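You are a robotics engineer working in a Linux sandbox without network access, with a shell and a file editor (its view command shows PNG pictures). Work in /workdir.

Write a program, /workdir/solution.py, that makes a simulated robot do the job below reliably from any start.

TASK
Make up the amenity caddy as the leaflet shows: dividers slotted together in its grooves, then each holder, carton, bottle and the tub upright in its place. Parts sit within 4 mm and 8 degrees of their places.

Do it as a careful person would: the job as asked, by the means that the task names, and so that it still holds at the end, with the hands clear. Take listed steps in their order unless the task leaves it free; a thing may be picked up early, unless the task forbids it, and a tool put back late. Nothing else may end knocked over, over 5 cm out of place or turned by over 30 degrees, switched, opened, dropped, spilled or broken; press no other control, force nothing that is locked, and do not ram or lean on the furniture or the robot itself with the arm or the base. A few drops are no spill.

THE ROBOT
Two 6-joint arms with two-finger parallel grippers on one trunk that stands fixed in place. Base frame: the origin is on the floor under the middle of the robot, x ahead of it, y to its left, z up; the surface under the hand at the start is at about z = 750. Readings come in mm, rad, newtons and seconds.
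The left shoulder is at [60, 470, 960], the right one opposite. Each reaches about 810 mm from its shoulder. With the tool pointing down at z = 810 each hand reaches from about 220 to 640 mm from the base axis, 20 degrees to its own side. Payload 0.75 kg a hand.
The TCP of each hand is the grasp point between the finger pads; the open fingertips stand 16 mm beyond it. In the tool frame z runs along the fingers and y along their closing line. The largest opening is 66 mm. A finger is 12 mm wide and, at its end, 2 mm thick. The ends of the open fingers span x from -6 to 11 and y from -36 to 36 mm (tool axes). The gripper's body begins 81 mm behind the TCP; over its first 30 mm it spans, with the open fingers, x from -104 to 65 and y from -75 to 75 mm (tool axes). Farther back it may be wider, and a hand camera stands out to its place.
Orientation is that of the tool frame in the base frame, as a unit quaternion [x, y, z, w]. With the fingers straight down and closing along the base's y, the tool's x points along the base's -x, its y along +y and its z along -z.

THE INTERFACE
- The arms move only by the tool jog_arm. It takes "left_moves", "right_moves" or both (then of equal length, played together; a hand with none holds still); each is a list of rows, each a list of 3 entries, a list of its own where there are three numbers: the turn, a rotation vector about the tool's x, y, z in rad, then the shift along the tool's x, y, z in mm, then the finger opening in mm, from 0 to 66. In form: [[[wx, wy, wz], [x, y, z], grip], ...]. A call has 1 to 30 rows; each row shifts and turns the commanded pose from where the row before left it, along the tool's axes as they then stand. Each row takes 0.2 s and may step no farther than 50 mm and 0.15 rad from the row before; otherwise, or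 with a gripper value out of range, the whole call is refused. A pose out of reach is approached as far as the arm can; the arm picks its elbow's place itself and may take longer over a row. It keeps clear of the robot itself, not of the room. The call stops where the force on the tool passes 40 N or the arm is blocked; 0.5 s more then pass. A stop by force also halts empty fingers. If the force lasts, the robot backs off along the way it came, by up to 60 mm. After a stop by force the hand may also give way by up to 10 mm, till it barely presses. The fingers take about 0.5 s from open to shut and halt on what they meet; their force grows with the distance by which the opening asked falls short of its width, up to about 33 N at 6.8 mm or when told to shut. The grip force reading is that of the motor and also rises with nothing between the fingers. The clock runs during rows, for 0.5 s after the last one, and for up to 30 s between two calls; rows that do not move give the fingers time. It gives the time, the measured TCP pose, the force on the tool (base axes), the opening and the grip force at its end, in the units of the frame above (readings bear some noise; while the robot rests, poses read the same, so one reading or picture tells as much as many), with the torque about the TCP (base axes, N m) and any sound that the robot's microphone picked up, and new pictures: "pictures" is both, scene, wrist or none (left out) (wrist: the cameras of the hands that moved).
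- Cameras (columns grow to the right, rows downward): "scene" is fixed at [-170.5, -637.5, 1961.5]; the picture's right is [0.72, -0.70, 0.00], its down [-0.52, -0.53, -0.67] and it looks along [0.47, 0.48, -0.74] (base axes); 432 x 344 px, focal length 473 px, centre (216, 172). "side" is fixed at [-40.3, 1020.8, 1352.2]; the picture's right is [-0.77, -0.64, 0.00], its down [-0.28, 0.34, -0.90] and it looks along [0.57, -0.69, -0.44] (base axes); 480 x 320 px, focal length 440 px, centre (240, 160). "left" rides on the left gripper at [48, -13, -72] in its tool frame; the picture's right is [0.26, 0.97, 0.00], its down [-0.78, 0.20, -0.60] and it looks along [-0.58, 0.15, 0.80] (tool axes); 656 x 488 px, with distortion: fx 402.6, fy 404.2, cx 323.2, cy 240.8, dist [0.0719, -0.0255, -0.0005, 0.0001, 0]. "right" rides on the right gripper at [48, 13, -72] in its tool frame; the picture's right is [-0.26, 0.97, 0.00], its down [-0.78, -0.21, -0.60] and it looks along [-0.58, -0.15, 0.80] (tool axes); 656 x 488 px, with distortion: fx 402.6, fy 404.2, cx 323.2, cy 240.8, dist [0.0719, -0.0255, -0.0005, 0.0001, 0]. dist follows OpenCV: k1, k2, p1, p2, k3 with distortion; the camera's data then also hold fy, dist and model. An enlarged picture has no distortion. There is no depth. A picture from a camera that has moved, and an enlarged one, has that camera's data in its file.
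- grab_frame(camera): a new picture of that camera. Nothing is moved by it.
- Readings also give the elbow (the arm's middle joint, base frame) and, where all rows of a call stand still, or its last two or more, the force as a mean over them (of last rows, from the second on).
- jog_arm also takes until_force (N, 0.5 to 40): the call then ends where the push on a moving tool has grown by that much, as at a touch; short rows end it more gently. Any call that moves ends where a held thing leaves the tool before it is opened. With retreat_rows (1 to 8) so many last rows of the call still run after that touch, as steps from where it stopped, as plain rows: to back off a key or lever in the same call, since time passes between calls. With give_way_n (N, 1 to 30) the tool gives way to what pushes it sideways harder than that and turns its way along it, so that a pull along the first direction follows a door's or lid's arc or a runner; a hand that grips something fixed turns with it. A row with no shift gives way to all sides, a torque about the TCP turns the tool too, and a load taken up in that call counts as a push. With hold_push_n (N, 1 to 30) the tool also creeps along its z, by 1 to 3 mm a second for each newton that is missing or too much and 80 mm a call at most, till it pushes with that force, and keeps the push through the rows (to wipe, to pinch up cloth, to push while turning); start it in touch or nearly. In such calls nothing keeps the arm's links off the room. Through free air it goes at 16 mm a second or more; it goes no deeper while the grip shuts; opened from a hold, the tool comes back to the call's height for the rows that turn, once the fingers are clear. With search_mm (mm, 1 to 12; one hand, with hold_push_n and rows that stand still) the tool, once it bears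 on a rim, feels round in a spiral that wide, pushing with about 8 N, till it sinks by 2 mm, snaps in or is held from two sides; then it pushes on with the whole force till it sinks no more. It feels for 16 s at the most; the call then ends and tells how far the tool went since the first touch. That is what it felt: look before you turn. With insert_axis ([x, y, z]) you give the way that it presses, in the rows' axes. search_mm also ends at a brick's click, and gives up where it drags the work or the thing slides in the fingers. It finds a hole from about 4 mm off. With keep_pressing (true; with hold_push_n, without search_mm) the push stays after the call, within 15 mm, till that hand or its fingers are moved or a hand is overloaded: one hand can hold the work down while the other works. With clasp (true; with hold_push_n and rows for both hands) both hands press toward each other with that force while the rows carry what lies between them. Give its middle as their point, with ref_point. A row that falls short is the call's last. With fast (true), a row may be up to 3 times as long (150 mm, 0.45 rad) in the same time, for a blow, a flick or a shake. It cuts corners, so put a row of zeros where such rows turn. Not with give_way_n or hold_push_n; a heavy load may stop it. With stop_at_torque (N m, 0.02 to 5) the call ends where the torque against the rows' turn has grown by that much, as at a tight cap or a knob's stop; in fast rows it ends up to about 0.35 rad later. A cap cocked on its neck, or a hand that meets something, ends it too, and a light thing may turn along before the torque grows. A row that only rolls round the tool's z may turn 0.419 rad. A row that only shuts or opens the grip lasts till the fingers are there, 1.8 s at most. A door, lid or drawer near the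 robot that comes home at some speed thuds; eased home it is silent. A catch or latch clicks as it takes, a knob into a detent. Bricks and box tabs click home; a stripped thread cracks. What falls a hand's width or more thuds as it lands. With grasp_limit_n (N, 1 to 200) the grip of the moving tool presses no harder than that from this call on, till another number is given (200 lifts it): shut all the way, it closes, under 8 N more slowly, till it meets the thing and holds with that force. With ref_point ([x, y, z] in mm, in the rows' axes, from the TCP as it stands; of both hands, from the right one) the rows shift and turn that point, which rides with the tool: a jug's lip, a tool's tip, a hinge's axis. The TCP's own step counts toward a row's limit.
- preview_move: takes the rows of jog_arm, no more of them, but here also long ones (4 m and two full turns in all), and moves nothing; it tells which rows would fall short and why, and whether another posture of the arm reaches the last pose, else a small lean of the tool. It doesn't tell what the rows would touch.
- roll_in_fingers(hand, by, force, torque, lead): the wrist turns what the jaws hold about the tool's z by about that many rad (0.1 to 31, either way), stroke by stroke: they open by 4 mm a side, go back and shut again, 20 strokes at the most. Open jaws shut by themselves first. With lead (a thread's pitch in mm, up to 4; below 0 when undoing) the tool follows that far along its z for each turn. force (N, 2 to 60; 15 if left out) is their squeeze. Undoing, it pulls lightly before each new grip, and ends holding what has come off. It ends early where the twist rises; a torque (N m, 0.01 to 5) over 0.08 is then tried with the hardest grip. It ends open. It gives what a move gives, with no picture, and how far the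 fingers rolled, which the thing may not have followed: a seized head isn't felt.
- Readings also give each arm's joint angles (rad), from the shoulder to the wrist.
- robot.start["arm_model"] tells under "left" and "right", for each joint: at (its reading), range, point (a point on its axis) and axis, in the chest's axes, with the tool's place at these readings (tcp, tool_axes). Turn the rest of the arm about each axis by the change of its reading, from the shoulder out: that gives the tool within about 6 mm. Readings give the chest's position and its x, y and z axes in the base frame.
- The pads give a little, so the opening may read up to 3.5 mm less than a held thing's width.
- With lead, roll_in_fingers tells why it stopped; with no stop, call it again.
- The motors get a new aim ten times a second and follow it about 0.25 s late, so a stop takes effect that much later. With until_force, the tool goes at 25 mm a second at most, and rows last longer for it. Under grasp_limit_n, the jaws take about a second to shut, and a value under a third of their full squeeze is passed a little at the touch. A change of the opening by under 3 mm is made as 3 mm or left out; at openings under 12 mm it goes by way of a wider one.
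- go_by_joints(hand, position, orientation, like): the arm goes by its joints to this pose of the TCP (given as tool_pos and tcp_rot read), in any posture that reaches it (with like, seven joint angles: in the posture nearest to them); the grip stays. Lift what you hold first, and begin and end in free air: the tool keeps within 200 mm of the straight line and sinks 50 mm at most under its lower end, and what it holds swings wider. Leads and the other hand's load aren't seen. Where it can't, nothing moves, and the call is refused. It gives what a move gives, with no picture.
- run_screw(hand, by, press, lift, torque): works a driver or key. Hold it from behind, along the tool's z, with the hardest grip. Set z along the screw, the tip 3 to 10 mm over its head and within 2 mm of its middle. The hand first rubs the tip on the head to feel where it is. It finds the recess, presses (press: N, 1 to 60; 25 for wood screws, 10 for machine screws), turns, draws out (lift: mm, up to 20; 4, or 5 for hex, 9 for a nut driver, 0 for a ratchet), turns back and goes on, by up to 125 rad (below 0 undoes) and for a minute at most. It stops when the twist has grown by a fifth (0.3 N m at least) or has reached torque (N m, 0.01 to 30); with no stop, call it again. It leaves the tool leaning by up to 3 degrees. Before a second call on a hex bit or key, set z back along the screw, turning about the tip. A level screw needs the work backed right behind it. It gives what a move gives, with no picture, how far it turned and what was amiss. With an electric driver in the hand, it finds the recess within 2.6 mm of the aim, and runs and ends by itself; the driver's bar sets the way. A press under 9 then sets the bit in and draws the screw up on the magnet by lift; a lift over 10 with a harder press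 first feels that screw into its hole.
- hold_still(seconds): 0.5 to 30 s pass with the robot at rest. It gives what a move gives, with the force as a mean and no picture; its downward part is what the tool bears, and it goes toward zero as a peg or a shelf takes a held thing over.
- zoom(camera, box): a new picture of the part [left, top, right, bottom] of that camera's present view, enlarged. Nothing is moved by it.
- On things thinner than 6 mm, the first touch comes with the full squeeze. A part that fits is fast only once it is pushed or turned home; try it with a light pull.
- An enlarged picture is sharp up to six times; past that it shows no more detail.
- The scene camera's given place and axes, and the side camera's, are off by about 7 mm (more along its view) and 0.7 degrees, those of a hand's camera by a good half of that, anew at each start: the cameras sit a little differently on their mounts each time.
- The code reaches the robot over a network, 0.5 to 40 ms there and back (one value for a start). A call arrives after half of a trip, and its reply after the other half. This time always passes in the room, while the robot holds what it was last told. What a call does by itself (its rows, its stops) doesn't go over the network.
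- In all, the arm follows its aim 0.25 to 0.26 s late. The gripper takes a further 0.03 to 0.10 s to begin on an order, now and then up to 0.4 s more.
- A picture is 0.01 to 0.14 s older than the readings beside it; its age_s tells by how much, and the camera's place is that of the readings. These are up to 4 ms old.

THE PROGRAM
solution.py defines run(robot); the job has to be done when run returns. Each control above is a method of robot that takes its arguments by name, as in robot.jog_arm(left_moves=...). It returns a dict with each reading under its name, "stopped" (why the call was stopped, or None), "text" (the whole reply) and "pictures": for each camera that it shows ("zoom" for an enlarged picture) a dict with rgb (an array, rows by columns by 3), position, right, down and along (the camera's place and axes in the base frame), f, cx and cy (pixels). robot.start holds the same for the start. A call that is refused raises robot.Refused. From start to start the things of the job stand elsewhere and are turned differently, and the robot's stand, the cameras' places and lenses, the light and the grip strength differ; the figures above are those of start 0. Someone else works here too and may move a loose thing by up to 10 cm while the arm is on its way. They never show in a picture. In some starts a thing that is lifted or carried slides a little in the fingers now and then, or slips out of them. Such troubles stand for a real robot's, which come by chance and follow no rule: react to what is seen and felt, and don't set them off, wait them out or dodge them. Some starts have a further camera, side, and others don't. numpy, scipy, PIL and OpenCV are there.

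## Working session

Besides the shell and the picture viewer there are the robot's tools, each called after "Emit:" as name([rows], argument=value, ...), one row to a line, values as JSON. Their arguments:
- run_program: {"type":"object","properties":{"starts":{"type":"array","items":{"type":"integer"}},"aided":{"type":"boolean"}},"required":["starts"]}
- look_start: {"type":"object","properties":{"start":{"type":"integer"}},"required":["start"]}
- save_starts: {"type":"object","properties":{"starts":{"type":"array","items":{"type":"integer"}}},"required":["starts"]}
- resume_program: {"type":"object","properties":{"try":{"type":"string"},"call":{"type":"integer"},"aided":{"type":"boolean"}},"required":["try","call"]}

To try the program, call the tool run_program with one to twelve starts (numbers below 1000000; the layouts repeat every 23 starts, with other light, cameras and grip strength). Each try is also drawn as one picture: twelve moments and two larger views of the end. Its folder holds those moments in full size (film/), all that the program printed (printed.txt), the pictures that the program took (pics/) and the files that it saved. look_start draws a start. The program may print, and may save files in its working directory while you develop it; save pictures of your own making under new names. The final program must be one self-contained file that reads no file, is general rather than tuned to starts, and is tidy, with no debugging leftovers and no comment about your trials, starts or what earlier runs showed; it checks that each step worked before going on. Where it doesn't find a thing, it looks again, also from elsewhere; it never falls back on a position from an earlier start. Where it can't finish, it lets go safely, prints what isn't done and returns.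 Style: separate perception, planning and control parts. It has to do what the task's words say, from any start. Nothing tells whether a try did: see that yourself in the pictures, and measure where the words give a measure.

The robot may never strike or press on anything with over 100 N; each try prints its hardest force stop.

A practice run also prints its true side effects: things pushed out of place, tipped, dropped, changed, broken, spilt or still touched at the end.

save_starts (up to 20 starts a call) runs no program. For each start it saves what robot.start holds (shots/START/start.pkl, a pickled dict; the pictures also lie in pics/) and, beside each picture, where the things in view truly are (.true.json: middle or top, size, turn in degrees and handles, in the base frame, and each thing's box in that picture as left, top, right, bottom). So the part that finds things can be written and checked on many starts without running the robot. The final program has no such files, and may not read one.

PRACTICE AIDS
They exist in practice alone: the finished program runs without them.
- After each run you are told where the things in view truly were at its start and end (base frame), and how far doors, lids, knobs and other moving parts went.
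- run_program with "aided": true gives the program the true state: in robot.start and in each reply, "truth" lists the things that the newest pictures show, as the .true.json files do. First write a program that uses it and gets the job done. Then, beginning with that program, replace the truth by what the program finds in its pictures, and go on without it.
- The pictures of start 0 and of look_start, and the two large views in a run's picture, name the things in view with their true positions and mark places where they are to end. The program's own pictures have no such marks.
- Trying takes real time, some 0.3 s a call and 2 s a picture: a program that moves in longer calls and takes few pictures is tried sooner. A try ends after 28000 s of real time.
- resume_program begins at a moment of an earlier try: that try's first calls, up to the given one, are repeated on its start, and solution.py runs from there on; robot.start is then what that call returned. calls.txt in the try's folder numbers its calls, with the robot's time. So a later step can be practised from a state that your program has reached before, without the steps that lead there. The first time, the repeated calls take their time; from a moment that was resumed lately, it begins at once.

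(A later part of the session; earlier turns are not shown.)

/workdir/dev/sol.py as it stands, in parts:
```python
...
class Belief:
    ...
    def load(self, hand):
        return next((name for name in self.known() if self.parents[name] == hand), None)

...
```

```bash
cd /workdir; cat src/e_planning.py
```

```text
# ======================================================================================
# Planning: where parts belong, how to hold them, where to look from and which way to go
# ======================================================================================

BACK_ROW, FRONT_ROW, COLUMNS = 20.25, -29.75, (-73.75, 14.5, 88.25)


def in_caddy(x, y, yaw=0.0):
    return 'caddy', upright((x, y, CADDY_FLOOR), yaw)


def in_holder(name, bore):
    return name, upright((BORES[bore], 0, BORE_FLOOR))


# The leaflet's steps. Each names its parts, what they sit in and their poses there.
LEAFLET = [
    {'long divider': in_caddy(0, LONG_GROOVE)},
    {'first short divider': in_caddy(SHORT_GROOVES[0], 0, 90 * DEG),
     'second short divider': in_caddy(SHORT_GROOVES[1], 0, 90 * DEG)},
    {'first holder': in_caddy(COLUMNS[0], BACK_ROW), 'second holder': in_caddy(COLUMNS[1], BACK_ROW)},
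    {'tub': in_caddy(COLUMNS[2], BACK_ROW)},
    {'soap': in_caddy(COLUMNS[2], FRONT_ROW), 'shower cap': in_caddy(COLUMNS[1], FRONT_ROW),
     'dental kit': in_caddy(COLUMNS[0], FRONT_ROW)},
    {'shampoo': in_holder('first holder', 0), 'conditioner': in_holder('first holder', 1),
     'shower gel': in_holder('second holder', 0), 'lotion': in_holder('second holder', 1)},
]
PLACES = {name: place for step in LEAFLET for name, place in step.items()}

# shape: the fingertips' depths below its top and their offsets along it, the best first
PINCHES = {
    LONG_DIVIDER: ((16,), (0, 14, -14, 30, -50)),
    SHORT_DIVIDER: ((16, 12), (12, 18, 25, 32, -30, -37)),
    HOLDER: ((13,), (0, -10, 10)),
    TUB: ((24, 18, 12), (0,)),
    LARGE_CARTON: ((20, 15, 11), (0, -12, 12)),
    SMALL_CARTON: ((20, 15, 11), (0, -7, 7)),
    BOTTLE: ((32, 26), (0,)),
}
SQUEEZES = {LARGE_CARTON: 12, SMALL_CARTON: 12, TUB: 16, BOTTLE: 22}
RESTS = {hand: frame(tool_rotation(-20 * DEG * side), (330, 330 * side, 980)) for hand, side in SIDES.items()}
LEANS = np.array([0, 10, -10, 20, -20, 30, -30, 40, -40]) * DEG
GRIPPER_BALLS = np.array([(0, 0, -8, 40), (0, -40, -58, 34), (0, 40, -58, 34), (0, -48, -95, 38), (0, 48, -95, 38),
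                          (48, 0, -88, 34), (-70, 0, -116, 50), (0, 0, -150, 50), (0, 0, -200, 50)], float)

STAND_OFF = 7.0

Grasp = namedtuple('Grasp', 'hand hold width depth opening')
Setting = namedtuple('Setting', 'seat short opening')


def strain(hand, reading):
    """How awkward a pose is for an arm: 0 where it is easy, inf where the arm can't take it."""
    span = np.linalg.norm(stretch(hand, reading))
    if not 240 < span < 590:
        return np.inf
    forearm, wrist, roll = np.abs(joints_for(hand, reading)[3:])
    if forearm > 1.7 or not 0.3 < wrist < 2.05 or roll > 2.7:
        return np.inf
    return (max(span - 520, 0) / 35) ** 2 + max(roll - 1.8, 0) * (1 + 8 * max(wrist - 1.5, 0)) + 2 * max(0.6 - wrist, 0)


def arm_balls(hand, tool):
    """Balls (x, y, z, radius) that cover an arm from its elbow on."""
    elbow, wrist, _ = arm_links(hand, joints_for(hand, tool))
    return np.r_[np.c_[carry(tool, GRIPPER_BALLS[:, :3]), GRIPPER_BALLS[:, 3]],
                 np.c_[np.linspace(elbow, wrist, 6), np.full(6, 45)]]


def gap_between(balls, others):
    return (np.linalg.norm(balls[:, None, :3] - others[:, :3], axis=2) - balls[:, 3:] - others[:, 3]).min()


@functools.lru_cache(None)
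def outline(shape):
    return np.r_[edge_points(shape, 1000 * Z, 2.5)[0], shape.corners]


class Room:
    """The table and the bodies that a gripper has to keep clear of."""

    FAR = 30.0

    def __init__(self, bodies):
        self.bodies = bodies + [PLATFORM]
        self.points = np.concatenate([carry(body.pose, outline(body.shape)) for body in self.bodies])

    def clearance(self, tool, opening):
        gripper = gripper_shape(round(opening))
        local, corners = carry(inverse(tool), self.points), carry(tool, gripper.corners)
        local = local[(np.abs(local - gripper.centre) < gripper.extent + self.FAR).all(1)]
        gaps = [gripper.distance(local).min(initial=self.FAR), corners[:, 2].min() - TABLE]
        for body in self.bodies:
            local = carry(inverse(body.pose), corners)
            if (np.abs(local - body.shape.centre) < body.shape.extent + self.FAR).all(1).any():
                gaps.append(body.shape.distance(local).min())
        return min(gaps)

    def height_along(self, start, end, width):
        """How high things stand within that width of a way."""
        way, points = (end - start)[:2], self.points[:, :2] - start[:2]
        share = np.clip(points @ way / (way @ way + 1e-6), 0, 1)
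        near = np.linalg.norm(points - np.outer(share, way), axis=1) < width
        return self.points[near & (self.points[:, 0] > PLATFORM_EDGE + 1), 2].max(initial=TABLE + 45)


def turns_of(shape):
    """The turns about its own upright axis that leave a thing as it was."""
    return [upright((0, 0, 0), yaw) for yaw in np.arange(0, 2 * np.pi - 0.01, shape.period or 15 * DEG)]


def pinch(tips, heading, lean):
    """The tool's pose with the middle of its fingertips at this point."""
    rotation = tool_rotation(heading, lean)
    return frame(rotation, tips - rotation @ FINGERTIP)


def holds_of(shape):
    """Ways to hold a thing from above: the tool's pose in its frame, the width, the depth and how poor a way it is."""
    depths, offsets = PINCHES[shape]
    length, width, height = shape.size
    sides = [(0.0, width)] + [(np.pi, width)] * (shape.period > np.pi)
    sides += [(np.pi / 2, length)] if width < length < WIDEST - 10 else []
    for (heading, across), depth, offset, lean in itertools.product(sides, depths, offsets, LEANS):
        tips = spin(Z * heading)[:, 0] * offset if across == length else X * offset
        poor = (lean / 0.45) ** 2 + 0.1 * (depths[0] - depth) + 0.04 * (abs(offset) - abs(offsets[0]))
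        yield pinch(tips + Z * (height - depth), heading, lean), across, depth, poor


def best_turn(belief, hand, room, poses, hold, width, rise, needed, wanted):
    """Of a thing's equal poses the one that suits a hold best: its cost, its index and the fingers' clearance."""
    tools = [pose @ hold for pose in poses]
    strains = [max(strain(hand, belief.as_read(hand, shifted(tool, Z * z))) for z in (0, rise)) for tool in tools]
    strains = [value + 0.05 * abs(joints_for(hand, tool)[5]) for value, tool in zip(strains, tools)]
    best = np.inf, 0, 0
    for index in np.argsort(strains):
        if strains[index] >= best[0]:
            break
        clearance = room.clearance(tools[index], width)
        if clearance >= needed:
            best = min(best, (strains[index] + 6 * (max(wanted - clearance, 0) / wanted) ** 2, index, clearance))
    return best


def plan_setting(belief, hand, name, hold, width, room):
    """How to set a part into its place with this hold, and the cost of it.

    Where the fingers have no room to follow it all the way down, they let it slide the last bit.
    """
    parent, seat = PLACES[name]
    seats = [seat @ turn for turn in turns_of(THINGS[name][0])]
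    for short in (0,) if name in DIVIDERS else (0, 8, 16):
        poses = [shifted(belief.pose(parent) @ seat, Z * (short + 3)) for seat in seats]
        cost, index, clearance = best_turn(belief, hand, room, poses, hold, width, 80 - short, 2.5, 9)
        if np.isfinite(cost):
            break
    return cost + short / 2, Setting(seats[index], short, min(width + np.clip(clearance, 6, 12), WIDEST))


def plan_grasp(belief, name):
    """The hand and the hold that serve best both to pick a part up and to set it in. None if there is none."""
    shape, pose = THINGS[name][0], belief.pose(name)
    room, turns = Room(belief.bodies(but=[name])), turns_of(shape)
    best, best_cost = None, np.inf
    for hold, width, depth, poor in sorted(holds_of(shape), key=lambda way: way[3]):
        for hand in HANDS:
            if poor >= best_cost:
                return best
            cost, index, clearance = best_turn(belief, hand, room, [pose @ t for t in turns], hold, width, 110, 4.5, 14)
            if poor + cost < best_cost:
                cost += plan_setting(belief, hand, name, hold, width, room)[0]
            if poor + cost < best_cost:
                opening = min(width + np.clip(clearance, 10, 24), WIDEST)
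                best, best_cost = Grasp(hand, turns[index] @ hold, width, depth, opening), poor + cost
    return best


def plan_haul(belief, goal):
    """A grasp on the wall that leads when the empty caddy is dragged to a goal. None if there is none."""
    pose, room = belief.pose('caddy'), Room(belief.bodies(but=['caddy']))
    way = (goal[:3, 3] - pose[:3, 3]) @ pose[:3, :3]
    axis, depth = np.abs(way[:2]).argmax(), 22
    tips = np.eye(3)[axis] * np.sign(way[axis]) * (CADDY_SIZE[axis] - CADDY_WALL) / 2 + Z * (CADDY_SIZE[2] - depth)
    best, best_cost = None, np.inf
    for hand, turn, lean in itertools.product(HANDS, (0, np.pi), LEANS):
        hold = pinch(tips, turn + np.pi / 2 * (axis == 0), lean)
        tools = [shifted(place @ hold, Z * z) for place in (pose, goal) for z in (0, 70)]
        cost = (lean / 0.45) ** 2 + max(strain(hand, belief.as_read(hand, tool)) for tool in tools)
        if cost < best_cost and min(room.clearance(tool, 36) for tool in tools) > 5:
            best, best_cost = Grasp(hand, hold, CADDY_WALL, depth, 34.0), cost
    return best


def plan_shove(belief, goal):
    """A hand, and its tool's pose in the caddy's frame with the open fingertips just short of the trailing wall."""
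    pose, room = belief.pose('caddy'), Room(belief.bodies(but=['caddy']))
    way = (goal[:3, 3] - pose[:3, 3]) @ pose[:3, :3]
    axis = np.abs(way[:2]).argmax()
    ahead = np.eye(3)[axis] * np.sign(way[axis])
    best, best_cost = None, np.inf
    for hand, lean in itertools.product(HANDS, np.array([8, 12, 16, 20, 30, 40]) * DEG):
        reach, depth = 5 + 14 * np.tan(max(21 * DEG - lean, 0)), 14
        tips = Z * (CADDY_SIZE[2] - depth) - ahead * (CADDY_SIZE[axis] / 2 + reach)
        hold = pinch(tips, np.arctan2(ahead[1], ahead[0]), lean)
        tools = [shifted(pose @ hold, pose[:3, :3] @ ahead * -STAND_OFF), goal @ hold]
        clearance = room.clearance(tools[0], WIDEST)
        cost = ((lean - 20 * DEG) / 0.3) ** 2 + max(12 - clearance, 0) + max(
            strain(hand, belief.as_read(hand, shifted(tool, Z * z))) for tool in tools for z in (0, 50))
        if cost < best_cost and clearance > 0:
            best, best_cost = (hand, hold), cost
    return best


def route(belief, hand, goal):
    """Tool poses that lead straight up, across above everything and straight down to a goal."""
    start, load = belief.pose(hand), belief.load(hand)
    corners = gripper_shape(round(WIDEST)).corners
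    width = 70.0
    if load:
        held = carry(belief.poses[load], THINGS[load][0].corners)
        corners, width = np.r_[corners, held], max(width, np.linalg.norm(held[:, :2], axis=1).max() + 25)
    level = Room(belief.bodies(but=[load])).height_along(start[:3, 3], goal[:3, 3], width) + 25
    return [shifted(tool, Z * max(level - carry(tool, corners)[:, 2].min(), 0)) for tool in (start, goal)] + [goal]


def passage(hand, start, goal, pace):
    """Joint angles, row by row, for a straight way that begins and ends gently; pace is in mm a row."""
    first, last = joints_for(hand, start), joints_for(hand, goal)
    length = max(np.linalg.norm(goal[:3, 3] - start[:3, 3]), 180 * np.abs(last - first)[3:].max())
    count = int(1.5 * length / pace) + 1
    path = []
    for share in (1 - np.cos(np.arange(1, count + 1) * np.pi / count)) / 2:
        rotation = tool_at(hand, first + share * (last - first))[:3, :3]
        path.append(joints_for(hand, frame(rotation, start[:3, 3] + share * (goal[:3, 3] - start[:3, 3]))))
    return path


def swept_balls(hand, tools):
    """Balls that cover an arm on its way through these tool poses."""
    ways = [joints for start, goal in zip(tools, tools[1:]) for joints in passage(hand, start, goal, 90)]
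    return np.concatenate([arm_balls(hand, tool) for tool in [tools[0]] + [tool_at(hand, j) for j in ways]])


def viewpoints(belief, hand, target, distances, headings, leans, through):
    """Reachable tool poses, with their strain, whose camera sees the target past this point of the tool."""
    ray = unit(through - CAMERA_PLACES[hand])
    for distance, heading, lean in itertools.product(distances, headings, leans):
        rotation = tool_rotation(heading, lean)
        tool = frame(rotation, target - rotation @ (CAMERA_PLACES[hand] + distance * ray))
        cost = strain(hand, belief.as_read(hand, tool))
        if np.isfinite(cost):
            yield tool, cost


def passes_other_arm(belief, hand, goal):
    other = arm_balls(other_hand(hand), belief.pose(other_hand(hand)))
    return gap_between(swept_balls(hand, [belief.pose(hand)] + route(belief, hand, goal)), other) > 5


def clear_way(belief, hand, tool, room, busy):
    """Whether a hand can go to this pose without coming near the things or the balls of the other arm."""
    return (gap_between(arm_balls(hand, tool), busy) > 20 and room.clearance(tool, WIDEST) >= Room.FAR
            and passes_other_arm(belief, hand, tool))


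def plan_overview(belief, hand, target, distance, heading=0.0, lean=0.0):
    """A pose from which the camera has a spot between its open fingers, about from that side. None if there is none."""
    room, busy = Room(belief.bodies()), arm_balls(other_hand(hand), belief.pose(other_hand(hand)))
    options = [(cost + np.linalg.norm(turn_of(tool[:3, :3] @ tool_rotation(heading, lean).T)) * 4, tool)
               for tool, cost in viewpoints(belief, hand, target, [distance], heading + np.arange(-6, 7) * 15 * DEG,
                                            LEANS[:7], np.array([-12.0, 0, 16]))]
    options.sort(key=lambda option: option[0])
    return next((tool for _, tool in options if clear_way(belief, hand, tool, room, busy)), None)


def relative_doubt(view, bodies, veils, pivot):
    """The covariance that one picture leaves between the first two bodies."""
    doubt = np.zeros((6, 6))
    for index in (0, 1):
        edges = trace(view, bodies[index], bodies[:index] + bodies[index + 1:] + veils, pivot)
        information = (edges.slopes.T * edges.weights) @ edges.slopes * edge_weight(edges) / 4
        doubt += np.linalg.inv(information + np.linalg.inv(spread(5 * DEG, 10)))
    return doubt


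def plan_watch(belief, views, hand, name, entering):
    """Where the other hand's camera adds most to this hand's own while its load, at that pose, goes in."""
    watcher, parent, (shape, paint) = other_hand(hand), PLACES[name][0], THINGS[name]
    tool, foot = entering @ inverse(belief.poses[name]), entering[:3, 3]
    bodies = [Body(shape, paint, entering, 0), belief.body(parent)] + belief.bodies(but=[name, parent] + TRAYS)

    def knowledge(who, pose):
        views[who].pose = pose @ belief.poses[who, 'camera']
        return np.linalg.inv(relative_doubt(views[who], bodies, [belief.veil(hand, tool), belief.veil(who, pose), PLATFORM], foot))

    room, own = Room(belief.bodies(but=[name])), knowledge(hand, tool)
    busy = swept_balls(hand, [belief.pose(hand)] + route(belief, hand, tool) + [shifted(tool, -40 * Z)])
    busy = np.r_[busy, np.c_[carry(entering, shape.corners[::3]), np.full(len(shape.corners[::3]), 10)]]
    weights = np.array([20, 20, shape.size[0] / 2 * (shape.period > 0), 1, 1, 0.5]) ** 2
    options = [(cost + 4 * np.sqrt(weights @ np.diag(np.linalg.inv(own + knowledge(watcher, pose)))) ** 0.5 * 10, pose)
               for pose, cost in viewpoints(belief, watcher, foot, (210, 260, 320), np.arange(-9, 10) * 20 * DEG,
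                                            np.array([10, 30]) * DEG, np.array([6.0, 0, 16]))
               if cost < 3 and gap_between(arm_balls(watcher, pose), busy) > 20]
    options.sort(key=lambda option: option[0])
    return next((pose for _, pose in options if clear_way(belief, watcher, pose, room, busy)), None)
```

```bash
cd /workdir; cat src/f_control.py; cat dev/log.py
```

```text
# ======================================================================================
# Control: moving soft arms to exact poses
# ======================================================================================

JOINT_PLAY, TREMOR = np.array([3.0, 18.0, 8.0, 3.0, 5.0, 3.0]) / 1000, 0.002
ROW_LIMIT, LONGEST_SHIFT, LONGEST_TURN = 30, 48.0, 0.145
BRISK, GENTLE = 40.0, 10.0


class Slipped(Exception):
    """A held part has left the fingers."""


class Arm:
    """One arm as the motors see it.

    Friction holds each joint until its aim is some way ahead. The middle and the half width
    of that dead band are learnt from every free move, and aims are set ahead accordingly.
    """

    def __init__(self, hand, reply):
        self.hand = hand
        self.read(reply)
        self.aim, self.grip = self.pose, WIDEST
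        self.band = np.c_[np.zeros(6), JOINT_PLAY]
        self.doubt = np.array([np.diag([play, 0.3 * play]) ** 2 for play in JOINT_PLAY])
        self.way = np.zeros(6)

    def read(self, reply):
        rotation = Rotation.from_quat(reply[self.hand + '_tcp_rot']).as_matrix()
        self.pose = frame(rotation, reply[self.hand + '_tool_pos'])
        self.joints = joints_for(self.hand, self.pose)
        self.opening = float(reply[self.hand + '_opening'])

    def rows_along(self, path):
        """Rows that lead the joints along a path of joint angles, one row or more for each."""
        rows, before = [], self.joints
        for joints in path:
            step, before = joints - before, joints
            self.way = np.where(np.abs(step) > 1e-4, np.sign(step), 0)
            rows += self.rows_to(tool_at(self.hand, joints + self.band[:, 0] + self.way * self.band[:, 1]))
        return rows

    def rows_to(self, aim):
        turn, shift = turn_of(self.aim[:3, :3].T @ aim[:3, :3]), aim[:3, 3] - self.aim[:3, 3]
        count = int(max(np.linalg.norm(turn) / LONGEST_TURN, np.linalg.norm(shift) / LONGEST_SHIFT)) + 1
        rows = [[(turn / count).tolist(), (shift @ self.aim[:3, :3] @ spin(turn * index / count) / count).tolist(),
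                 self.grip] for index in range(count)]
        self.aim = aim
        return rows

    def still_rows(self, count):
        return [[[0.0] * 3, [0.0] * 3, self.grip]] * count

    def learn(self, travel):
        """After a free move of so many rad, the joints that moved rest at one end of their dead bands."""
        lag = joints_for(self.hand, self.aim) - self.joints
        for joint in np.flatnonzero(self.way):
            drift = JOINT_PLAY[joint] * min(travel + 0.03, 0.6)
            doubt = self.doubt[joint] + np.diag([drift, 0.3 * drift]) ** 2
            end = np.array([1.0, self.way[joint]])
            gain = doubt @ end / (end @ doubt @ end + TREMOR ** 2)
            self.band[joint] += gain * (lag[joint] - end @ self.band[joint])
            self.doubt[joint] = doubt - np.outer(gain, end @ doubt)
        self.band[:, 1] = np.clip(self.band[:, 1], 0.3 * JOINT_PLAY, 2.5 * JOINT_PLAY)

    def lose_aim(self):
        """A call that was cut short leaves the aim near the tool, but it isn't told where."""
        self.aim, self.way = tool_at(self.hand, self.joints + self.band[:, 0]), np.zeros(6)
        self.doubt[:, 0, 0] += JOINT_PLAY ** 2


class Rig:
    """The robot as the job uses it: moves to true poses, grips, and looks that keep the belief up to date."""

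    def __init__(self, robot):
        self.robot, pictures = robot, robot.start['pictures']
        self.arms = {hand: Arm(hand, robot.start) for hand in HANDS}
        self.gains = {hand: white_balance(pictures[hand]['rgb']) for hand in HANDS}
        self.views = {hand: View(pictures[hand], self.gains[hand]) for hand in HANDS}
        self.belief = Belief({hand: self.arms[hand].pose for hand in HANDS},
                             {hand: self.views[hand].pose for hand in HANDS})
        self.mounts = {hand: self.belief.poses[hand, 'camera'] for hand in HANDS}
        self.calibrations = dict.fromkeys(HANDS, 0)

    def note(self, reply):
        for hand, arm in self.arms.items():
            arm.read(reply)
            self.belief.readings[hand], self.belief.openings[hand] = arm.pose, round(2 * arm.opening) / 2

    def send(self, rows, **options):
        """Play each hand's rows. False if the robot stopped them."""
        count = max(map(len, rows.values())) + 1
        rows = {hand: moves + self.arms[hand].still_rows(count - len(moves)) for hand, moves in rows.items()}
        for first in range(0, count, ROW_LIMIT):
            moves = {hand + '_moves': moves[first:first + ROW_LIMIT] for hand, moves in rows.items()}
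            reply = self.robot.jog_arm(**moves, **options)
            self.note(reply)
            for hand in rows if reply['stopped'] else ():
                self.arms[hand].lose_aim()
            self.check_loads()
            if reply['stopped']:
                return False
        return True

    def check_loads(self):
        for hand, arm in self.arms.items():
            name = self.belief.load(hand)
            if name and arm.opening < 0.35 * THINGS[name][0].size[1]:
                raise Slipped(hand)

    def follow(self, paths, free):
        """Lead each hand's joints along a path. free tells that nothing should be in touch at the end."""
        before = {hand: self.arms[hand].joints for hand in paths}
        done = self.send({hand: self.arms[hand].rows_along(path) for hand, path in paths.items()})
        for hand in paths if done and free else ():
            self.arms[hand].learn(np.abs(self.arms[hand].joints - before[hand]).max())
        return done

    def move(self, routes, pace=BRISK, free=True):
        """Lead each hand through its tool poses."""
        paths = {}
        for hand, tools in routes.items():
            poses = [self.arms[hand].pose] + [self.belief.as_read(hand, tool) for tool in tools]
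            paths[hand] = [joints for start, goal in zip(poses, poses[1:]) for joints in passage(hand, start, goal, pace)]
        return self.follow(paths, free)

    def stir(self, hand, tool, radius):
        """Sink to a pose and circle there, so that an edge that bears on a rim slides off it."""
        start, goal = self.arms[hand].pose, self.belief.as_read(hand, tool)
        sinking = [nudged(start, twist_between(start, goal) * share) for share in (0.3, 0.6, 0.85, 1)]
        angles = np.arange(1, 17) * np.pi / 4
        circling = [shifted(goal, radius * min(0.4 + angle / 12, 1) * spin(Z * angle)[:, 0]) for angle in angles]
        return self.follow({hand: [joints_for(hand, pose) for pose in sinking + circling + [goal]]}, free=False)

    def travel(self, hand, goal, steps=3):
        """Take a hand over the top of everything to a goal, or with 2 steps to a place above it."""
        if not passes_other_arm(self.belief, hand, goal):
            self.rest(other_hand(hand))
        return any(self.move({hand: route(self.belief, hand, goal)[:steps]}) for _ in range(2))

    def rest(self, *hands):
        """Take hands out of the way."""
        away = [hand for hand in hands if np.linalg.norm(self.miss(hand, RESTS[hand])) > 40]
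        if away:
            self.move({hand: route(self.belief, hand, RESTS[hand]) for hand in away})

    def rise(self, hand, height, pace=2 * GENTLE):
        self.move({hand: [shifted(self.belief.pose(hand), Z * height)]}, pace)

    def miss(self, hand, tool):
        return self.belief.pose(hand)[:3, 3] - tool[:3, 3]

    def settle(self, hand, tool, tolerance, tries=3):
        """Go to a pose nearby and correct until the tool rests within the tolerance of it."""
        for _ in range(tries):
            if np.linalg.norm(self.miss(hand, tool) * (1, 1, 0.5)) > tolerance:
                self.move({hand: [tool]}, GENTLE)

    def drag(self, hand, tool):
        """Move something heavy along the table, making up for how far the soft arm lags."""
        self.move({hand: [tool]}, 1.5 * GENTLE, free=False)
        lag = self.miss(hand, tool) * (1, 1, 0)
        self.move({hand: [shifted(tool, -unit(lag) * min(np.linalg.norm(lag), 15))]}, GENTLE, free=False)
        self.relax(hand)

    def relax(self, hand):
        """Stop pushing on whatever the hand touches."""
        self.follow({hand: [self.arms[hand].joints]}, free=False)

    def grip(self, hand, opening, squeeze=200):
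        """Open or shut the fingers, with at most that force; gives the opening that they come to."""
        arm = self.arms[hand]
        arm.grip = float(opening)
        self.send({hand: arm.still_rows(1)}, grasp_limit_n=squeeze)
        return arm.opening

    def look(self, hand, wanted=()):
        """Take a picture and check the things in it. Gives for each whether it is where it was thought to be."""
        belief = self.belief
        view = self.views[hand] = View(self.robot.grab_frame(camera=hand)['pictures'][hand], self.gains[hand])
        belief.readings[hand] = view.pose @ inverse(self.mounts[hand])
        belief.sway(hand)
        if self.calibrations[hand] < 4 and belief.openings[hand] > WIDEST - 3:
            self.calibrations[hand] += bool(belief.observe(view, hand, hand, SURE_FIT))
        return belief.review(view, hand, wanted)

# ---------------- dev logging ----------------
import pickle, time, copy, traceback, sys
np.set_printoptions(precision=1, suppress=True, linewidth=200)
LOG=[]; TXT=[]; ST=dict(call=0,t=0,pic=0,last={},F={})
def say(*a): TXT.append(f"[{ST['call']} {ST['t']:.0f}s] "+' '.join(str(x) for x in a))
class Spy:
    def __init__(s,robot): s._r=robot; s.start=robot.start; s.Refused=robot.Refused
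    def __getattr__(s,k):
        f=getattr(s._r,k)
        def g(**kw):
            r=f(**kw); ST['call']+=1; ST['t']=r.get('time_s',ST['t']); ST['reply']=r
            if r.get('stopped'): say('STOPPED',r['stopped'])
            if r.get('pictures'): ST['pic']+=1
            x=[l for l in r['text'].split('\n') if l and not l.startswith(('time_s','left_','right_','chest','left joints allow','right joints allow'))]
            if x and k!='grab_frame': say('TEXT',' | '.join(x)[:300])
            LOG.append(('call',ST['call'],k,kw,{a:b for a,b in r.items() if a not in('pictures','text')}))
            return r
        return g
def wrap(cls,name,before=None,after=None):
    f=getattr(cls,name)
    def g(self,*a,**k):
        if before: before(self,*a,**k)
        r=f(self,*a,**k)
        if after: after(self,r,*a,**k)
        return r
    setattr(cls,name,g)
def short(n): return n if n in HANDS else ''.join(w[:2] for w in n.split()) if ' ' in n else n[:5]
def snap(b):
    c=copy.copy(b); d={k:copy.deepcopy(v) for k,v in c.__dict__.items()}; d['covariance']=d['covariance'].astype('f4'); return d
def _sight(b,r,view,hand,key,*a,**k): ST['sight']=r
wrap(Belief,'sight',after=_sight)
def _obs(b,r,view,hand,key,least=0,wide=1):
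    s=ST['sight']
    if wide>1 and not r: return
    ST['last'][key]=f"{short(key)}{'W' if wide>1 else '+' if r else '?' if r is None else '!'}"+(f"{s.quality*100:.0f}/{s.count:.0f}" if s else '')+(f"~{np.linalg.norm(s.twist[3:]):.0f}" if r and np.linalg.norm(s.twist[3:])>2 else '')
wrap(Belief,'observe',after=_obs)
def _lk0(rig,hand,*a): ST['last']={}; ST['pre']=snap(rig.belief)
def _lk(rig,r,hand,*a):
    say('look',hand[0],' '.join(ST['last'].values())); LOG.append(('look',ST['call'],hand,ST['pre'],snap(rig.belief),rig.gains[hand]))
wrap(Rig,'look',_lk0,_lk)
def _se(b,r,view,hand,name):
    say('search',short(name),r,*((b.pose(name)[:3,3],f"{yaw_of(b.pose(name))/DEG:.0f}",f"f{b.facing.get(name,0):.0f}") if r else ()))
wrap(Belief,'search',after=_se)
def _mv(rig,r,routes,pace=0,free=True):
    for h,t in routes.items():
        m=twist_between(t[-1],rig.belief.pose(h))
        say(' mv',h[0],t[-1][:3,3],'miss',m[3:],m[:3]/DEG,'F',np.array(ST['reply'][h+'_force']),'' if free else 'C')
wrap(Rig,'move',after=_mv)
wrap(Rig,'stir',after=lambda rig,r,h,t,rad: say(' stir',h[0],f'{rad:.1f}','miss',rig.miss(h,t),'F',np.array(ST['reply'][h+'_force'])))
wrap(Rig,'grip',after=lambda rig,r,h,o,*a: say(' grip',h[0],o,'->',r,ST['reply'][h+'_grasp_force']))
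def rel(b,name):
    par,seat=PLACES[name]; p=inverse(b.pose(par)@seat)@b.pose(name); per=THINGS[name][0].period
    z=p[:3,2]; d=b.doubt_from(name,par)
    return f"{p[:3,3]} tilt {np.array([-z[1],z[0]])/DEG} yaw {wrapped(yaw_of(p),per)/DEG if per else 0:.2f} sd {np.sqrt(np.diag(d)[3:]).round(2).tolist()}"
wrap(Insertion,'watch',after=lambda j,r,*a,**k: say('  rel',short(j.name),r,rel(j.belief,j.name),f"h {j.heights().min():.1f}..{j.heights().max():.1f}"))
for _c,_skip in ((Job,('__init__','loose','near','find_lost')),(Insertion,('__init__','above','tool','heights','watch','run'))):
    for _n in [k for k,v in _c.__dict__.items() if callable(v) and k not in _skip]:
        wrap(_c,_n,(lambda n: lambda j,*a,**k: say('##',n,*[x for x in a if isinstance(x,(str,int,list)) or isinstance(x,np.ndarray) and x.ndim==1]))(_n),
             (lambda n: lambda j,r,*a,**k: r is False and say('#FAILED',n))(_n))
_run=run
def run(robot):
    t=time.time()
    try: _run(Spy(robot))
    except BaseException: say(traceback.format_exc()); print(traceback.format_exc()[-1500:])
    print(f"calls {ST['call']} pics {ST['pic']} sim {ST['t']:.0f}s real {time.time()-t:.0f}s cpu {time.process_time():.0f}s")
    open('log.txt','w').write('\n'.join(TXT)+'\n'); pickle.dump(LOG,open('log.pkl','wb'))
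```

```bash
cd /workdir; cat src/g_job.py; cat dev/sum.py dev/seg.sh dev/ins.sh dev/rep.py
```

```text
# ======================================================================================
# The job
# ======================================================================================

SEARCH_ORDER = sorted(THINGS, key=lambda name: (name in DIVIDERS, name not in PARTS))
SWEEP = [np.array([x, y]) for x in (500.0, 300.0) for y in np.arange(-480.0, 481, 160)]


class Stuck(Exception):
    """The job can't go on."""


class Job:
    def __init__(self, robot):
        self.rig = Rig(robot)
        self.belief = self.rig.belief
        self.last_seen, self.done = {}, []

    # ---- finding things

    def loose(self):
        """The things that stand by themselves, or are lost."""
        return [name for name in SEARCH_ORDER if name not in self.belief.poses or not self.belief.parents[name]]

    def inspect(self, spot, distance, wanted, turn=0.0, hands=None):
        """Look at a spot from above and search the picture for wanted things. Gives the known ones that it confirms."""
        rig, belief = self.rig, self.belief
        for hand in hands or sorted(HANDS, key=lambda hand: -SIDES[hand] * spot[1]):
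            rig.rest(other_hand(hand))
            tool = plan_overview(belief, hand, np.array([*spot[:2], TABLE + 30]), distance, turn * SIDES[hand])
            if tool is not None and not belief.load(hand):
                break
        else:
            return set()
        rig.arms[hand].grip = WIDEST
        rig.travel(hand, tool)
        seen = rig.look(hand)
        for name in self.loose():
            if seen.get(name) is False:
                belief.forget(name)
            elif seen.get(name) and name in belief.facing:
                belief.reconsider(rig.views[hand], hand, name)
        for name in self.loose():
            if not belief.knows(name) and (name in wanted or name in self.last_seen):
                belief.search(rig.views[hand], hand, name)
            if belief.knows(name):
                self.last_seen[name] = belief.pose(name)[:2, 3]
        return {name for name in seen if seen[name]}

    def find(self, names, guess):
        """Look until a second picture has confirmed each of these things: about a guess first, then all over."""
        belief, confirmed, doubts = self.belief, set(), dict.fromkeys(names, 0)
        spots = [None] * 4 + sorted(SWEEP, key=lambda spot: np.linalg.norm(spot - guess))
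        for turn in itertools.cycle(np.array([0, -25, 20, -50]) * DEG):
            confirmed &= set(belief.known())
            fresh = [name for name in names if belief.knows(name) and name not in confirmed and doubts[name] < 3]
            if fresh:
                doubts.update({name: doubts[name] + 1 for name in fresh})
                spot, distance = np.mean([self.last_seen[name] for name in fresh], axis=0), 410
            elif all(map(belief.knows, names)):
                return
            elif spots:
                spot, distance = spots.pop(0), 500
                if spot is None:
                    spot = np.mean([self.last_seen[name] for name in names if name in self.last_seen] or [guess], axis=0)
            else:
                raise Stuck('did not find the ' + ', '.join(name for name in names if not belief.knows(name)))
            confirmed |= self.inspect(spot, distance, names, turn)

    def find_lost(self):
        for name in self.loose():
            if not self.belief.knows(name):
                self.find([name], self.last_seen[name])

    def survey(self):
        """Find the trays with their parts, and the caddy; each hand sees the caddy, so that both agree on it."""
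        self.rig.move({hand: [RESTS[hand]] for hand in HANDS})
        for hand, tray in zip(HANDS, TRAYS):
            self.find([name for name in PARTS if TRAY_OF[name] == tray] + [tray], np.array([500, 40 + 290 * SIDES[hand]]))
            between = self.last_seen[tray] - (0, 290 * SIDES[hand])
            self.inspect(self.last_seen.get('caddy', between), 410, ['caddy'], -30 * DEG, [hand])
        self.last_seen.setdefault('caddy', between)
        self.find_lost()

    # ---- taking hold

    def take_hold(self, name, grasp):
        """Close a hand on a thing, after looking at it on the way down. True if the fingers have it."""
        rig, belief, hand = self.rig, self.belief, grasp.hand
        planned = belief.pose(name)

        def over(height):
            return shifted(belief.pose(name) @ grasp.hold, Z * height)

        def as_planned(seen):
            return (np.linalg.norm(belief.pose(name)[:3, 3] - planned[:3, 3]) < 12
                    and not any(seen.get(other) is False for other in self.loose() if self.near(other, name)))

        rig.arms[hand].grip = WIDEST
        rig.travel(hand, over(grasp.depth + 50))
        seen = rig.look(hand, [name])
        if not seen[name] or not as_planned(seen):
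            return False
        rig.arms[hand].grip = grasp.opening
        rig.move({hand: [over(grasp.depth + 8)]}, 2 * GENTLE)
        if rig.look(hand, [name])[name] is False or not as_planned({}):
            return False
        rig.settle(hand, over(grasp.depth + 6), 1.5)
        rig.move({hand: [over(0)]}, GENTLE, free=False)
        if np.linalg.norm(rig.miss(hand, over(0))) > 6:
            return False
        rig.settle(hand, over(0), 1.5, 2)
        held = inverse(belief.pose(hand)) @ belief.pose(name)
        if not grasp.width - 6 < rig.grip(hand, 0, SQUEEZES.get(THINGS[name][0], 200)) < grasp.width + 2 or rig.arms[hand].opening < 1.4:
            rig.grip(hand, grasp.opening)
            return False
        if name in PARTS:
            held = shifted(inverse(grasp.hold), (held - inverse(grasp.hold))[:3, 3] * (1, 0, 1))
            belief.put(name, held, spread(1.5 * DEG, 1.5), hand)
        return True

    def near(self, name, other):
        return self.belief.knows(name) and np.linalg.norm((self.belief.pose(name) - self.belief.pose(other))[:3, 3]) < 150

    # ---- moving the caddy

    def haul(self, place):
        """Drag the empty caddy by its leading wall to a place, squaring it up on the way."""
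        rig, belief = self.rig, self.belief
        pose = belief.pose('caddy')
        goal = upright((*place, TABLE), yaw_of(pose) - wrapped(yaw_of(pose), np.pi / 2))
        grasp = plan_haul(belief, goal)
        if grasp is None:
            raise Stuck('no hand reaches the caddy')
        hand = grasp.hand
        if self.take_hold('caddy', grasp):
            rig.drag(hand, goal @ grasp.hold)
            end = belief.pose(hand) @ inverse(grasp.hold)
            belief.put('caddy', upright((*end[:2, 3], TABLE), yaw_of(end)), STANDING)
            rig.grip(hand, grasp.opening)
        rig.rise(hand, 50)
        self.inspect(belief.pose('caddy')[:2, 3], 330, ['caddy'], -50 * DEG, [hand])
        self.find_lost()

    def draw_caddy_near(self):
        """Bring the caddy in front of the trays and between the arms, where both reach all of it."""
        belief = self.belief
        for _ in range(5):
            x, y = belief.pose('caddy')[:2, 3]
            beside = [tray for tray in TRAYS if abs(y) > 35 and y * belief.pose(tray)[1, 3] < 0]
            near = min([310] + [carry(belief.pose(tray), THINGS[tray][0].corners)[:, 0].min() - CADDY_SIZE[1] / 2 - 10
                                for tray in beside])
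            if x > near + 6:
                self.haul((near, y))
            elif abs(y) > 35:
                self.haul((min(x, near), 0))
            else:
                return
        raise Stuck('could not draw the caddy near')

    def shove(self, goal):
        """Slide the full caddy toward a goal with the open fingertips, by a hand's width at most."""
        rig, belief = self.rig, self.belief
        way = goal[:3, 3] - belief.pose('caddy')[:3, 3]
        goal = shifted(goal, -unit(way) * max(np.linalg.norm(way) - 130, 0))
        plan = plan_shove(belief, goal)
        if plan is None:
            raise Stuck('no hand can push the caddy back')
        hand, hold = plan

        def ready():
            return shifted(belief.pose('caddy') @ hold, -STAND_OFF * unit(way))

        if np.linalg.norm(rig.miss(hand, ready())) > 30:
            rig.rest(other_hand(hand))
            rig.arms[hand].grip = WIDEST
            rig.travel(hand, shifted(ready(), 50 * Z))
            if not rig.look(hand, ['caddy'])['caddy']:
                self.find(['caddy'], self.last_seen['caddy'])
                return
            rig.settle(hand, shifted(ready(), 25 * Z), 2)
        rig.move({hand: [ready()]}, GENTLE)
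        rig.drag(hand, goal @ hold)
        end = belief.pose(hand) @ inverse(hold)
        belief.put('caddy', upright((*end[:2, 3], TABLE), yaw_of(end)), STANDING)
        rig.move({hand: [ready()]}, GENTLE)
        rig.look(hand, ['caddy'])
        self.last_seen['caddy'] = belief.pose('caddy')[:2, 3]

    def return_caddy(self, home):
        """Push the caddy sideways into its lane between the trays, then back to where it stood."""
        for _ in range(10):
            pose = self.belief.pose('caddy')
            x, y = pose[:2, 3]
            square = yaw_of(pose) - wrapped(yaw_of(pose), np.pi / 2)
            if np.linalg.norm(pose[:2, 3] - home) < 28:
                return
            aside = abs(y - home[1]) > 20 and x < 340
            self.shove(upright((x if aside else home[0] - 10, home[1], TABLE), square))
        raise Stuck('could not push the caddy back')

    # ---- filling the caddy

    def fetch(self, name):
        """Pick a part up. Gives the grasp."""
        for attempt in range(5):
            self.find_lost()
            grasp = plan_grasp(self.belief, name)
            if grasp and self.take_hold(name, grasp):
                self.rig.rise(grasp.hand, 25, GENTLE)
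                return grasp
            if grasp:
                self.rig.rise(grasp.hand, 50)
            self.inspect(self.belief.pose(name)[:2, 3], 410, [], -25 * DEG * (attempt % 3))
        raise Stuck('could not pick up the ' + name)

    def install(self, name):
        for _ in range(4):
            try:
                if Insertion(self.rig, name, self.fetch(name)).run():
                    return self.done.append(name)
            except Slipped:
                self.last_seen[name] = self.belief.pose(name)[:2, 3]
                self.belief.forget(name)
        raise Stuck('could not seat the ' + name)

    def fill(self):
        for step in LEAFLET:
            for name in step:
                self.install(name)


class Insertion:
    """Setting one held part into its place, under the eyes of both hands.

    The part swivels between the pads at the slightest catch, so only pictures can tell that it is in.
    """

    def __init__(self, rig, name, grasp):
        self.rig, self.belief, self.name, self.grasp, self.hand = rig, rig.belief, name, grasp, grasp.hand
        self.parent, self.shape = PLACES[name][0], THINGS[name][0]
        room = Room(self.belief.bodies(but=[name]))
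        self.setting = plan_setting(self.belief, self.hand, name, grasp.hold, grasp.width, room)[1]
        self.mouth = THINGS[self.parent][0].size[2] - self.setting.seat[2, 3]

    def above(self, height):
        """The part's pose at a height above its seat."""
        return shifted(self.belief.pose(self.parent) @ self.setting.seat, Z * height)

    def tool(self, height):
        return self.above(height) @ inverse(self.belief.poses[self.name])

    def heights(self):
        """How high the points of the part's foot are above its seat."""
        return carry(inverse(self.above(0)) @ self.belief.pose(self.name), self.shape.foot)[:, 2]

    def watch(self, touched=False):
        """Look with both cameras. True if the part was seen."""
        wanted = list(dict.fromkeys(['caddy', self.parent, self.name]))
        for name in wanted if touched else ():
            self.belief.loosen(name, self.belief.play(name) / (1 if name == self.name else 30))
        return any([self.rig.look(hand, wanted)[self.name] for hand in (other_hand(self.hand), self.hand)])

    def approach(self):
        rig, hand = self.rig, self.hand
        viewpoint = plan_watch(self.belief, rig.views, hand, self.name, self.above(self.mouth + 4))
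        if viewpoint is not None:
            rig.travel(other_hand(hand), viewpoint)
        rig.travel(hand, self.tool(self.mouth), steps=2)
        self.watch()
        rig.move({hand: [self.tool(self.heights().mean()), self.tool(self.mouth + 5)]}, 1.5 * GENTLE)
        self.watch()

    def enter(self):
        """Get the whole foot past the rim."""
        rig, hand, mouth = self.rig, self.hand, self.mouth
        for attempt in range(10):
            rig.settle(hand, self.tool(mouth + 2.5), 1.0, 2)
            rig.stir(hand, self.tool(mouth - 5), 1.2 + 0.3 * min(attempt, 4))
            self.watch(touched=True)
            if self.heights().max() < mouth - 1.5:
                return True
            rig.rise(hand, mouth + 3 - self.heights().min(), GENTLE)
        return False

    def lower(self):
        """Go down in short steps, stirring where the part hangs. True if it gets as deep as planned."""
        rig, hand, floor = self.rig, self.hand, self.setting.short
        for _ in range(3):
            for _ in range(10):
                before = self.heights().mean()
                if before < floor + 1.2:
                    break
                rig.move({hand: [self.tool(max(before - 8, floor - 3))]}, GENTLE / 2, free=False)
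                if self.heights().mean() > max(before - 4, floor + 1.2):
                    rig.stir(hand, self.tool(self.heights().mean() - 4), 2)
            rig.relax(hand)
            self.watch(touched=True)
            if self.heights().max() < floor + 3:
                return True
        return False

    def release(self):
        """Let go and look. True if the part sits in its place."""
        rig, belief, name = self.rig, self.belief, self.name
        left_at = inverse(belief.pose(self.parent)) @ shifted(belief.pose(name), -Z * self.heights().min())
        belief.put(name, left_at, spread(2 * DEG, (1, 1, 1 + self.heights().min() / 2)), self.parent)
        rig.grip(self.hand, max(self.setting.opening, 14))
        rig.rise(self.hand, self.grasp.depth + 30)
        if not self.watch() or self.heights().max() > 3.5:
            return False
        belief.put(name, PLACES[name][1], spread(0.5 * DEG, (0.8, 0.8, 0.3)), self.parent)
        return True

    def run(self):
        self.approach()
        for _ in range(3):
            if self.enter() and self.lower():
                return self.release()
            self.rig.rise(self.hand, self.mouth + 5 - self.heights().min(), GENTLE)
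            self.watch(touched=True)
        raise Stuck('the ' + self.name + ' does not go in')


def run(robot):
    job = Job(robot)
    try:
        job.survey()
        home = job.last_seen['caddy']
        job.draw_caddy_near()
        job.fill()
        job.return_caddy(home)
        job.rig.rest(*HANDS)
    except Stuck as trouble:
        print('Not done:', trouble)
# per-part summary of logs: sum.py RUN   (h holds, e entry tries, s stirs while lowering, i inspects, flags)
import sys,glob,re
for f in sorted(glob.glob(f'/workdir/runs/{sys.argv[1]}_*/log.txt'),key=lambda f:int(re.findall(r'start(\d+)',f)[0])):
    L=open(f).read().split('\n'); out=[]; new=lambda n,c: out.append(dict(n=n,c=c,h=0,e=0,s=0,i=0,flag='',ph=''))
    for l in L:
        m=re.match(r'\[(\d+) (\d+)s\] (.*)',l)
        if not m: continue
        c,t,x=m.groups(); w=x.split()
        if x.startswith('## install'): new(''.join(a[:2] for a in w[2:]) if len(w)>3 else w[2][:5],c)
        elif x.startswith(('## return_caddy','## survey','## draw_caddy','## check')): new(w[1][:4],c)
        elif out:
            cur=out[-1]
            if x.startswith('## take_hold'): cur['h']+=1
            if x.startswith('## inspect'): cur['i']+=1
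            if x.startswith(('## enter','## lower')): cur['ph']='e' if 'enter' in x else 's'
            if x.startswith(' stir') and cur['ph']: cur[cur['ph']]+=1
            if x.startswith(('STOPPED','TEXT','Traceback')): cur['flag']+=x[0]
            if x.startswith('#FAILED') and 'take_hold' not in x: cur['flag']+='!'+w[1][:3]
    print(f.split('/')[-2][9:],' '.join(f"{p['n']}@{p['c']}"+''.join(f"{k}{p[k]}" for k,d in (('h',1),('i',0),('e',1),('s',0)) if p[k]>d)+p['flag'][:12] for p in out),t+'s')
#!/bin/bash
# seg.sh run from to
awk -v a=$2 -v b=$3 '{c=substr($1,2)+0; if(c>=a&&c<=b) print}' /workdir/runs/$1/log.txt | sed -E 's/ [a-z]+\?[0-9\/]*//g; s/ [0-9]+s\]/]/; s/  +/ /g; s/\[ /[/g' | cut -c1-${4:-170}
#!/bin/bash
# ins.sh run from to : compact insertion log
awk -v a=$2 -v b=$3 '{c=substr($1,2)+0; if(c>=a&&c<=b) print}' /workdir/runs/$1/log.txt | grep -vE " look |## (take|fetch|install|approach)" | sed -E 's/ [0-9]+s\]/]/; s/ mv (.) \[[^]]* ([0-9.]+) ?\] miss (\[[^]]*\]) \[[^]]*\]/ \1 z\2 \3/; s/ sd \[[^]]*\]//; s/  +/ /g; s/\[ /[/g' | cut -c1-${4:-110}
# replay helpers: looks(run) -> list of (call,hand,pre,post,gains); view(run,look)
import sys; sys.path.insert(0,'/workdir/dev')
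from dbg import *
import os,copy
def load(run): return pickle.load(open(f'/workdir/runs/{run}/log.pkl','rb'))
def looks(run):
    L=[l for l in load(run) if l[0]=='look']
    files=sorted(f for f in glob.glob(f'/workdir/runs/{run}/pics/*.png') if not os.path.basename(f).startswith('000'))
    return {l[1]:(l,f) for l,f in zip(L,files)}
def belief_of(d):
    b=Belief.__new__(Belief); b.__dict__.update(copy.deepcopy(d)); b.covariance=b.covariance.astype(float); return b
def view_of(item,post=True):
    l,f=item; j=json.load(open(f[:-4]+'.json')); j['rgb']=cv2.imread(f)[...,::-1]
    if 'dist' not in j: j['dist']=[0.0719,-0.0255,-0.0005,0.0001,0]
    v=View(j,l[5]); b=belief_of(l[4 if post else 3]); 
    if not post: b.readings=dict(l[4]['readings'])
    v.pose=b.pose((l[2],'camera')); return v,b,l[2]
if __name__=='__main__':
    # rep.py run call [call...]  -> tmp/a.jpg with overlays ; call may be N or N:x0,y0,x1,y1 ; suffix r = raw
    ims=[]; run=None
    for a in sys.argv[1:]:
        if '_' in a: run=a; LL=looks(run); continue
        c,_,box=a.partition(':'); raw=c.endswith('r'); c=int(c.rstrip('r'))
        v,b,h=view_of(LL[c]); sc=1
        if box: box=list(map(int,box.split(','))); sc=656/(box[2]-box[0])
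        im=overlay(v,[] if raw else b.bodies()+[b.veil(x) for x in HANDS],scale=sc)
        if box: im=im[int(box[1]*sc):int(box[1]*sc)+488,int(box[0]*sc):int(box[0]*sc)+656]; im=cv2.copyMakeBorder(im,0,488-im.shape[0],0,656-im.shape[1],cv2.BORDER_CONSTANT)
        im=np.ascontiguousarray(im); cv2.putText(im,f'{run[4:]} {c} {h}',(5,20),0,.6,(255,255,255),2); ims.append(im)
    cv2.imwrite('/workdir/tmp/a.jpg',mont(ims,2 if len(ims)<5 else 3),[1,88])
```

```bash
cd /workdir; python3 - <<'E'
import pickle
s=pickle.load(open('shots/0/start.pkl','rb'))
for j in s['arm_model']['left'].get('joints',[]): print(j)
print(s['arm_model']['left'].keys() if isinstance(s['arm_model']['left'],dict) else s['arm_model']['left'])
E
grep -h TEXT runs/014_*/log.txt | cut -d' ' -f3- | sed -E 's/[0-9.]+/N/g' | cut -c1-220 | sort | uniq -c | sort -rn | head -20; cat tmp/p1.py; python3 dev/sum.py 014
```

```text
dict_keys(['at', 'range', 'point', 'axis', 'slides', 'tcp', 'tool_axes'])
    266 TEXT stops so far: N, the hardest at N N
      8 TEXT left hand out of reach, approached as far as the arm can: row N (row N: joint N at its end (N is at the shoulder); short by N mm and N rad) | stops so far: N, the hardest at N N
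      6 TEXT left hand out of reach, approached as far as the arm can: row N (row N: joint N at its end (N is at the shoulder); short by N mm and N rad)
      3 TEXT stops so far: N, the hardest at N N | stopped in row N (left hand): the force on the tool passed its limit at N N (the readings are from after the stop); the commanded pose is now the measured one
      3 TEXT left hand out of reach, approached as far as the arm can: row N (row N: the arm would meet the robot's body; short by N mm and N rad)
      1 TEXT left hand out of reach, approached as far as the arm can: row N (row N: joint N at its end (N is at the shoulder); short by N mm and N rad) | stops so far: N, the hardest at N N | stopped in row N (left hand): the f
import sys; sys.path.insert(0,'dev')
from dbg import *
def descr(hand,tool):
    z=tool[:3,2]; h=-tool[:3,0]
    head=np.arctan2(-tool[0,1],tool[1,1]); lean=np.arcsin(z[:2]@[np.cos(head),np.sin(head)])
    return f"h{head/DEG:.0f} l{lean/DEG:.0f} s{np.linalg.norm(stretch(hand,tool)):.0f}"
def belief_for(s):
    r=pickle.load(open(f'shots/{s}/start.pkl','rb')); P=layout(s)
    V={h:View(r['pictures'][h],np.ones(3,np.float32)) for h in HANDS}
    B=Belief({h:toolpose(r,h) for h in HANDS},{h:V[h].pose for h in HANDS})
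    for n,p in P.items(): B.put(n,p,STANDING)
    return B,V,P
if __name__=='__main__':
  for s in map(int,sys.argv[1:]):
    B,V,P=belief_for(s)
    c=P['caddy'].copy(); c[0,3]=min(320,P['fittings tray'][0,3]-115-70); c[1,3]*=abs(c[1,3])<30; B.poses['caddy']=c
    print('==',s)
    for step in LEAFLET:
        for n in step:
            t=time.time(); g=plan_grasp(B,n); t1=time.time()-t
            if g is None: print(n,'NONE'); B.put(n,PLACES[n][1],STANDING,PLACES[n][0]); continue
            room=Room(B.bodies(but=[n])); cost,st=plan_setting(B,g.hand,n,g.hold,g.width,room)
            pick=B.pose(n)@g.hold; goal=B.pose(PLACES[n][0])@st.seat; place=goal@g.hold
            B.readings[g.hand]=shifted(pick,Z*100); B.put(n,inverse(g.hold),STANDING,g.hand); B.openings[g.hand]=g.width
            t=time.time(); w=plan_watch(B,V,g.hand,n,shifted(goal,Z*(40 if PLACES[n][0]=='caddy' else 48))); t2=time.time()-t
            o=other_hand(g.hand)
            if w is not None: B.readings[o]=w
            print(f"{n[:12]:12} {g.hand[0]} w{g.width:.0f} d{g.depth} o{g.opening:.0f} pick {descr(g.hand,pick)} c{room.clearance(pick,g.width):.0f} | set {descr(g.hand,place)} c{room.clearance(shifted(place,Z*st.short),g.width):.0f} sh{st.short} k{cost:.0f} | watch",w is not None and descr(o,w)+f" d{np.linalg.norm((w@B.poses[o,'camera'])[:3,3]-goal[:3,3]-Z*40):.0f}",f"{t1:.1f}s {t2:.1f}s")
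            B.readings[g.hand]=frame(tool_rotation(0),(350,300*(1 if g.hand=='left' else -1),950)); B.openings[g.hand]=66
            B.put(n,PLACES[n][1],STANDING,PLACES[n][0])
1 surv@0i8 draw@18h2i2 lodi@52e25s29!entT!lowSTT 561s
2 surv@0i9 draw@20i1 lodi@39 fishdi@73 seshdi@107s1 fiho@143 seho@175 tub@211h4i3 soap@258e2 shca@295e4 deki@341 shamp@375h5i5 592s
4 surv@0i8 draw@18h2i2 lodi@54e2 fishdi@94e2 seshdi@132e2 fiho@173s7 seho@222e2 tub@260 soap@292e2 shca@328 deki@360 shamp@392 condi@428h5i4e2 shge@492 lotio@525 retu@558 864s
5 surv@0i9 draw@20h2i2 lodi@54e9s82!lowTTSTTTTT 836s
6 surv@0i7 draw@16i1 lodi@33e3s82!low!low!low 695s
7 surv@0i13 draw@28h2i2 lodi@57e12s53T!entTTSTTTT 700s
8 surv@0i6 draw@14h2i2 lodi@48e4 fishdi@99 seshdi@130 fiho@164 seho@197 tub@232h5i5 370s
19 surv@0i10 draw@22h4i9 lodi@86s5 fishdi@131 seshdi@165e15s57TT!lowT!low! 811s
```

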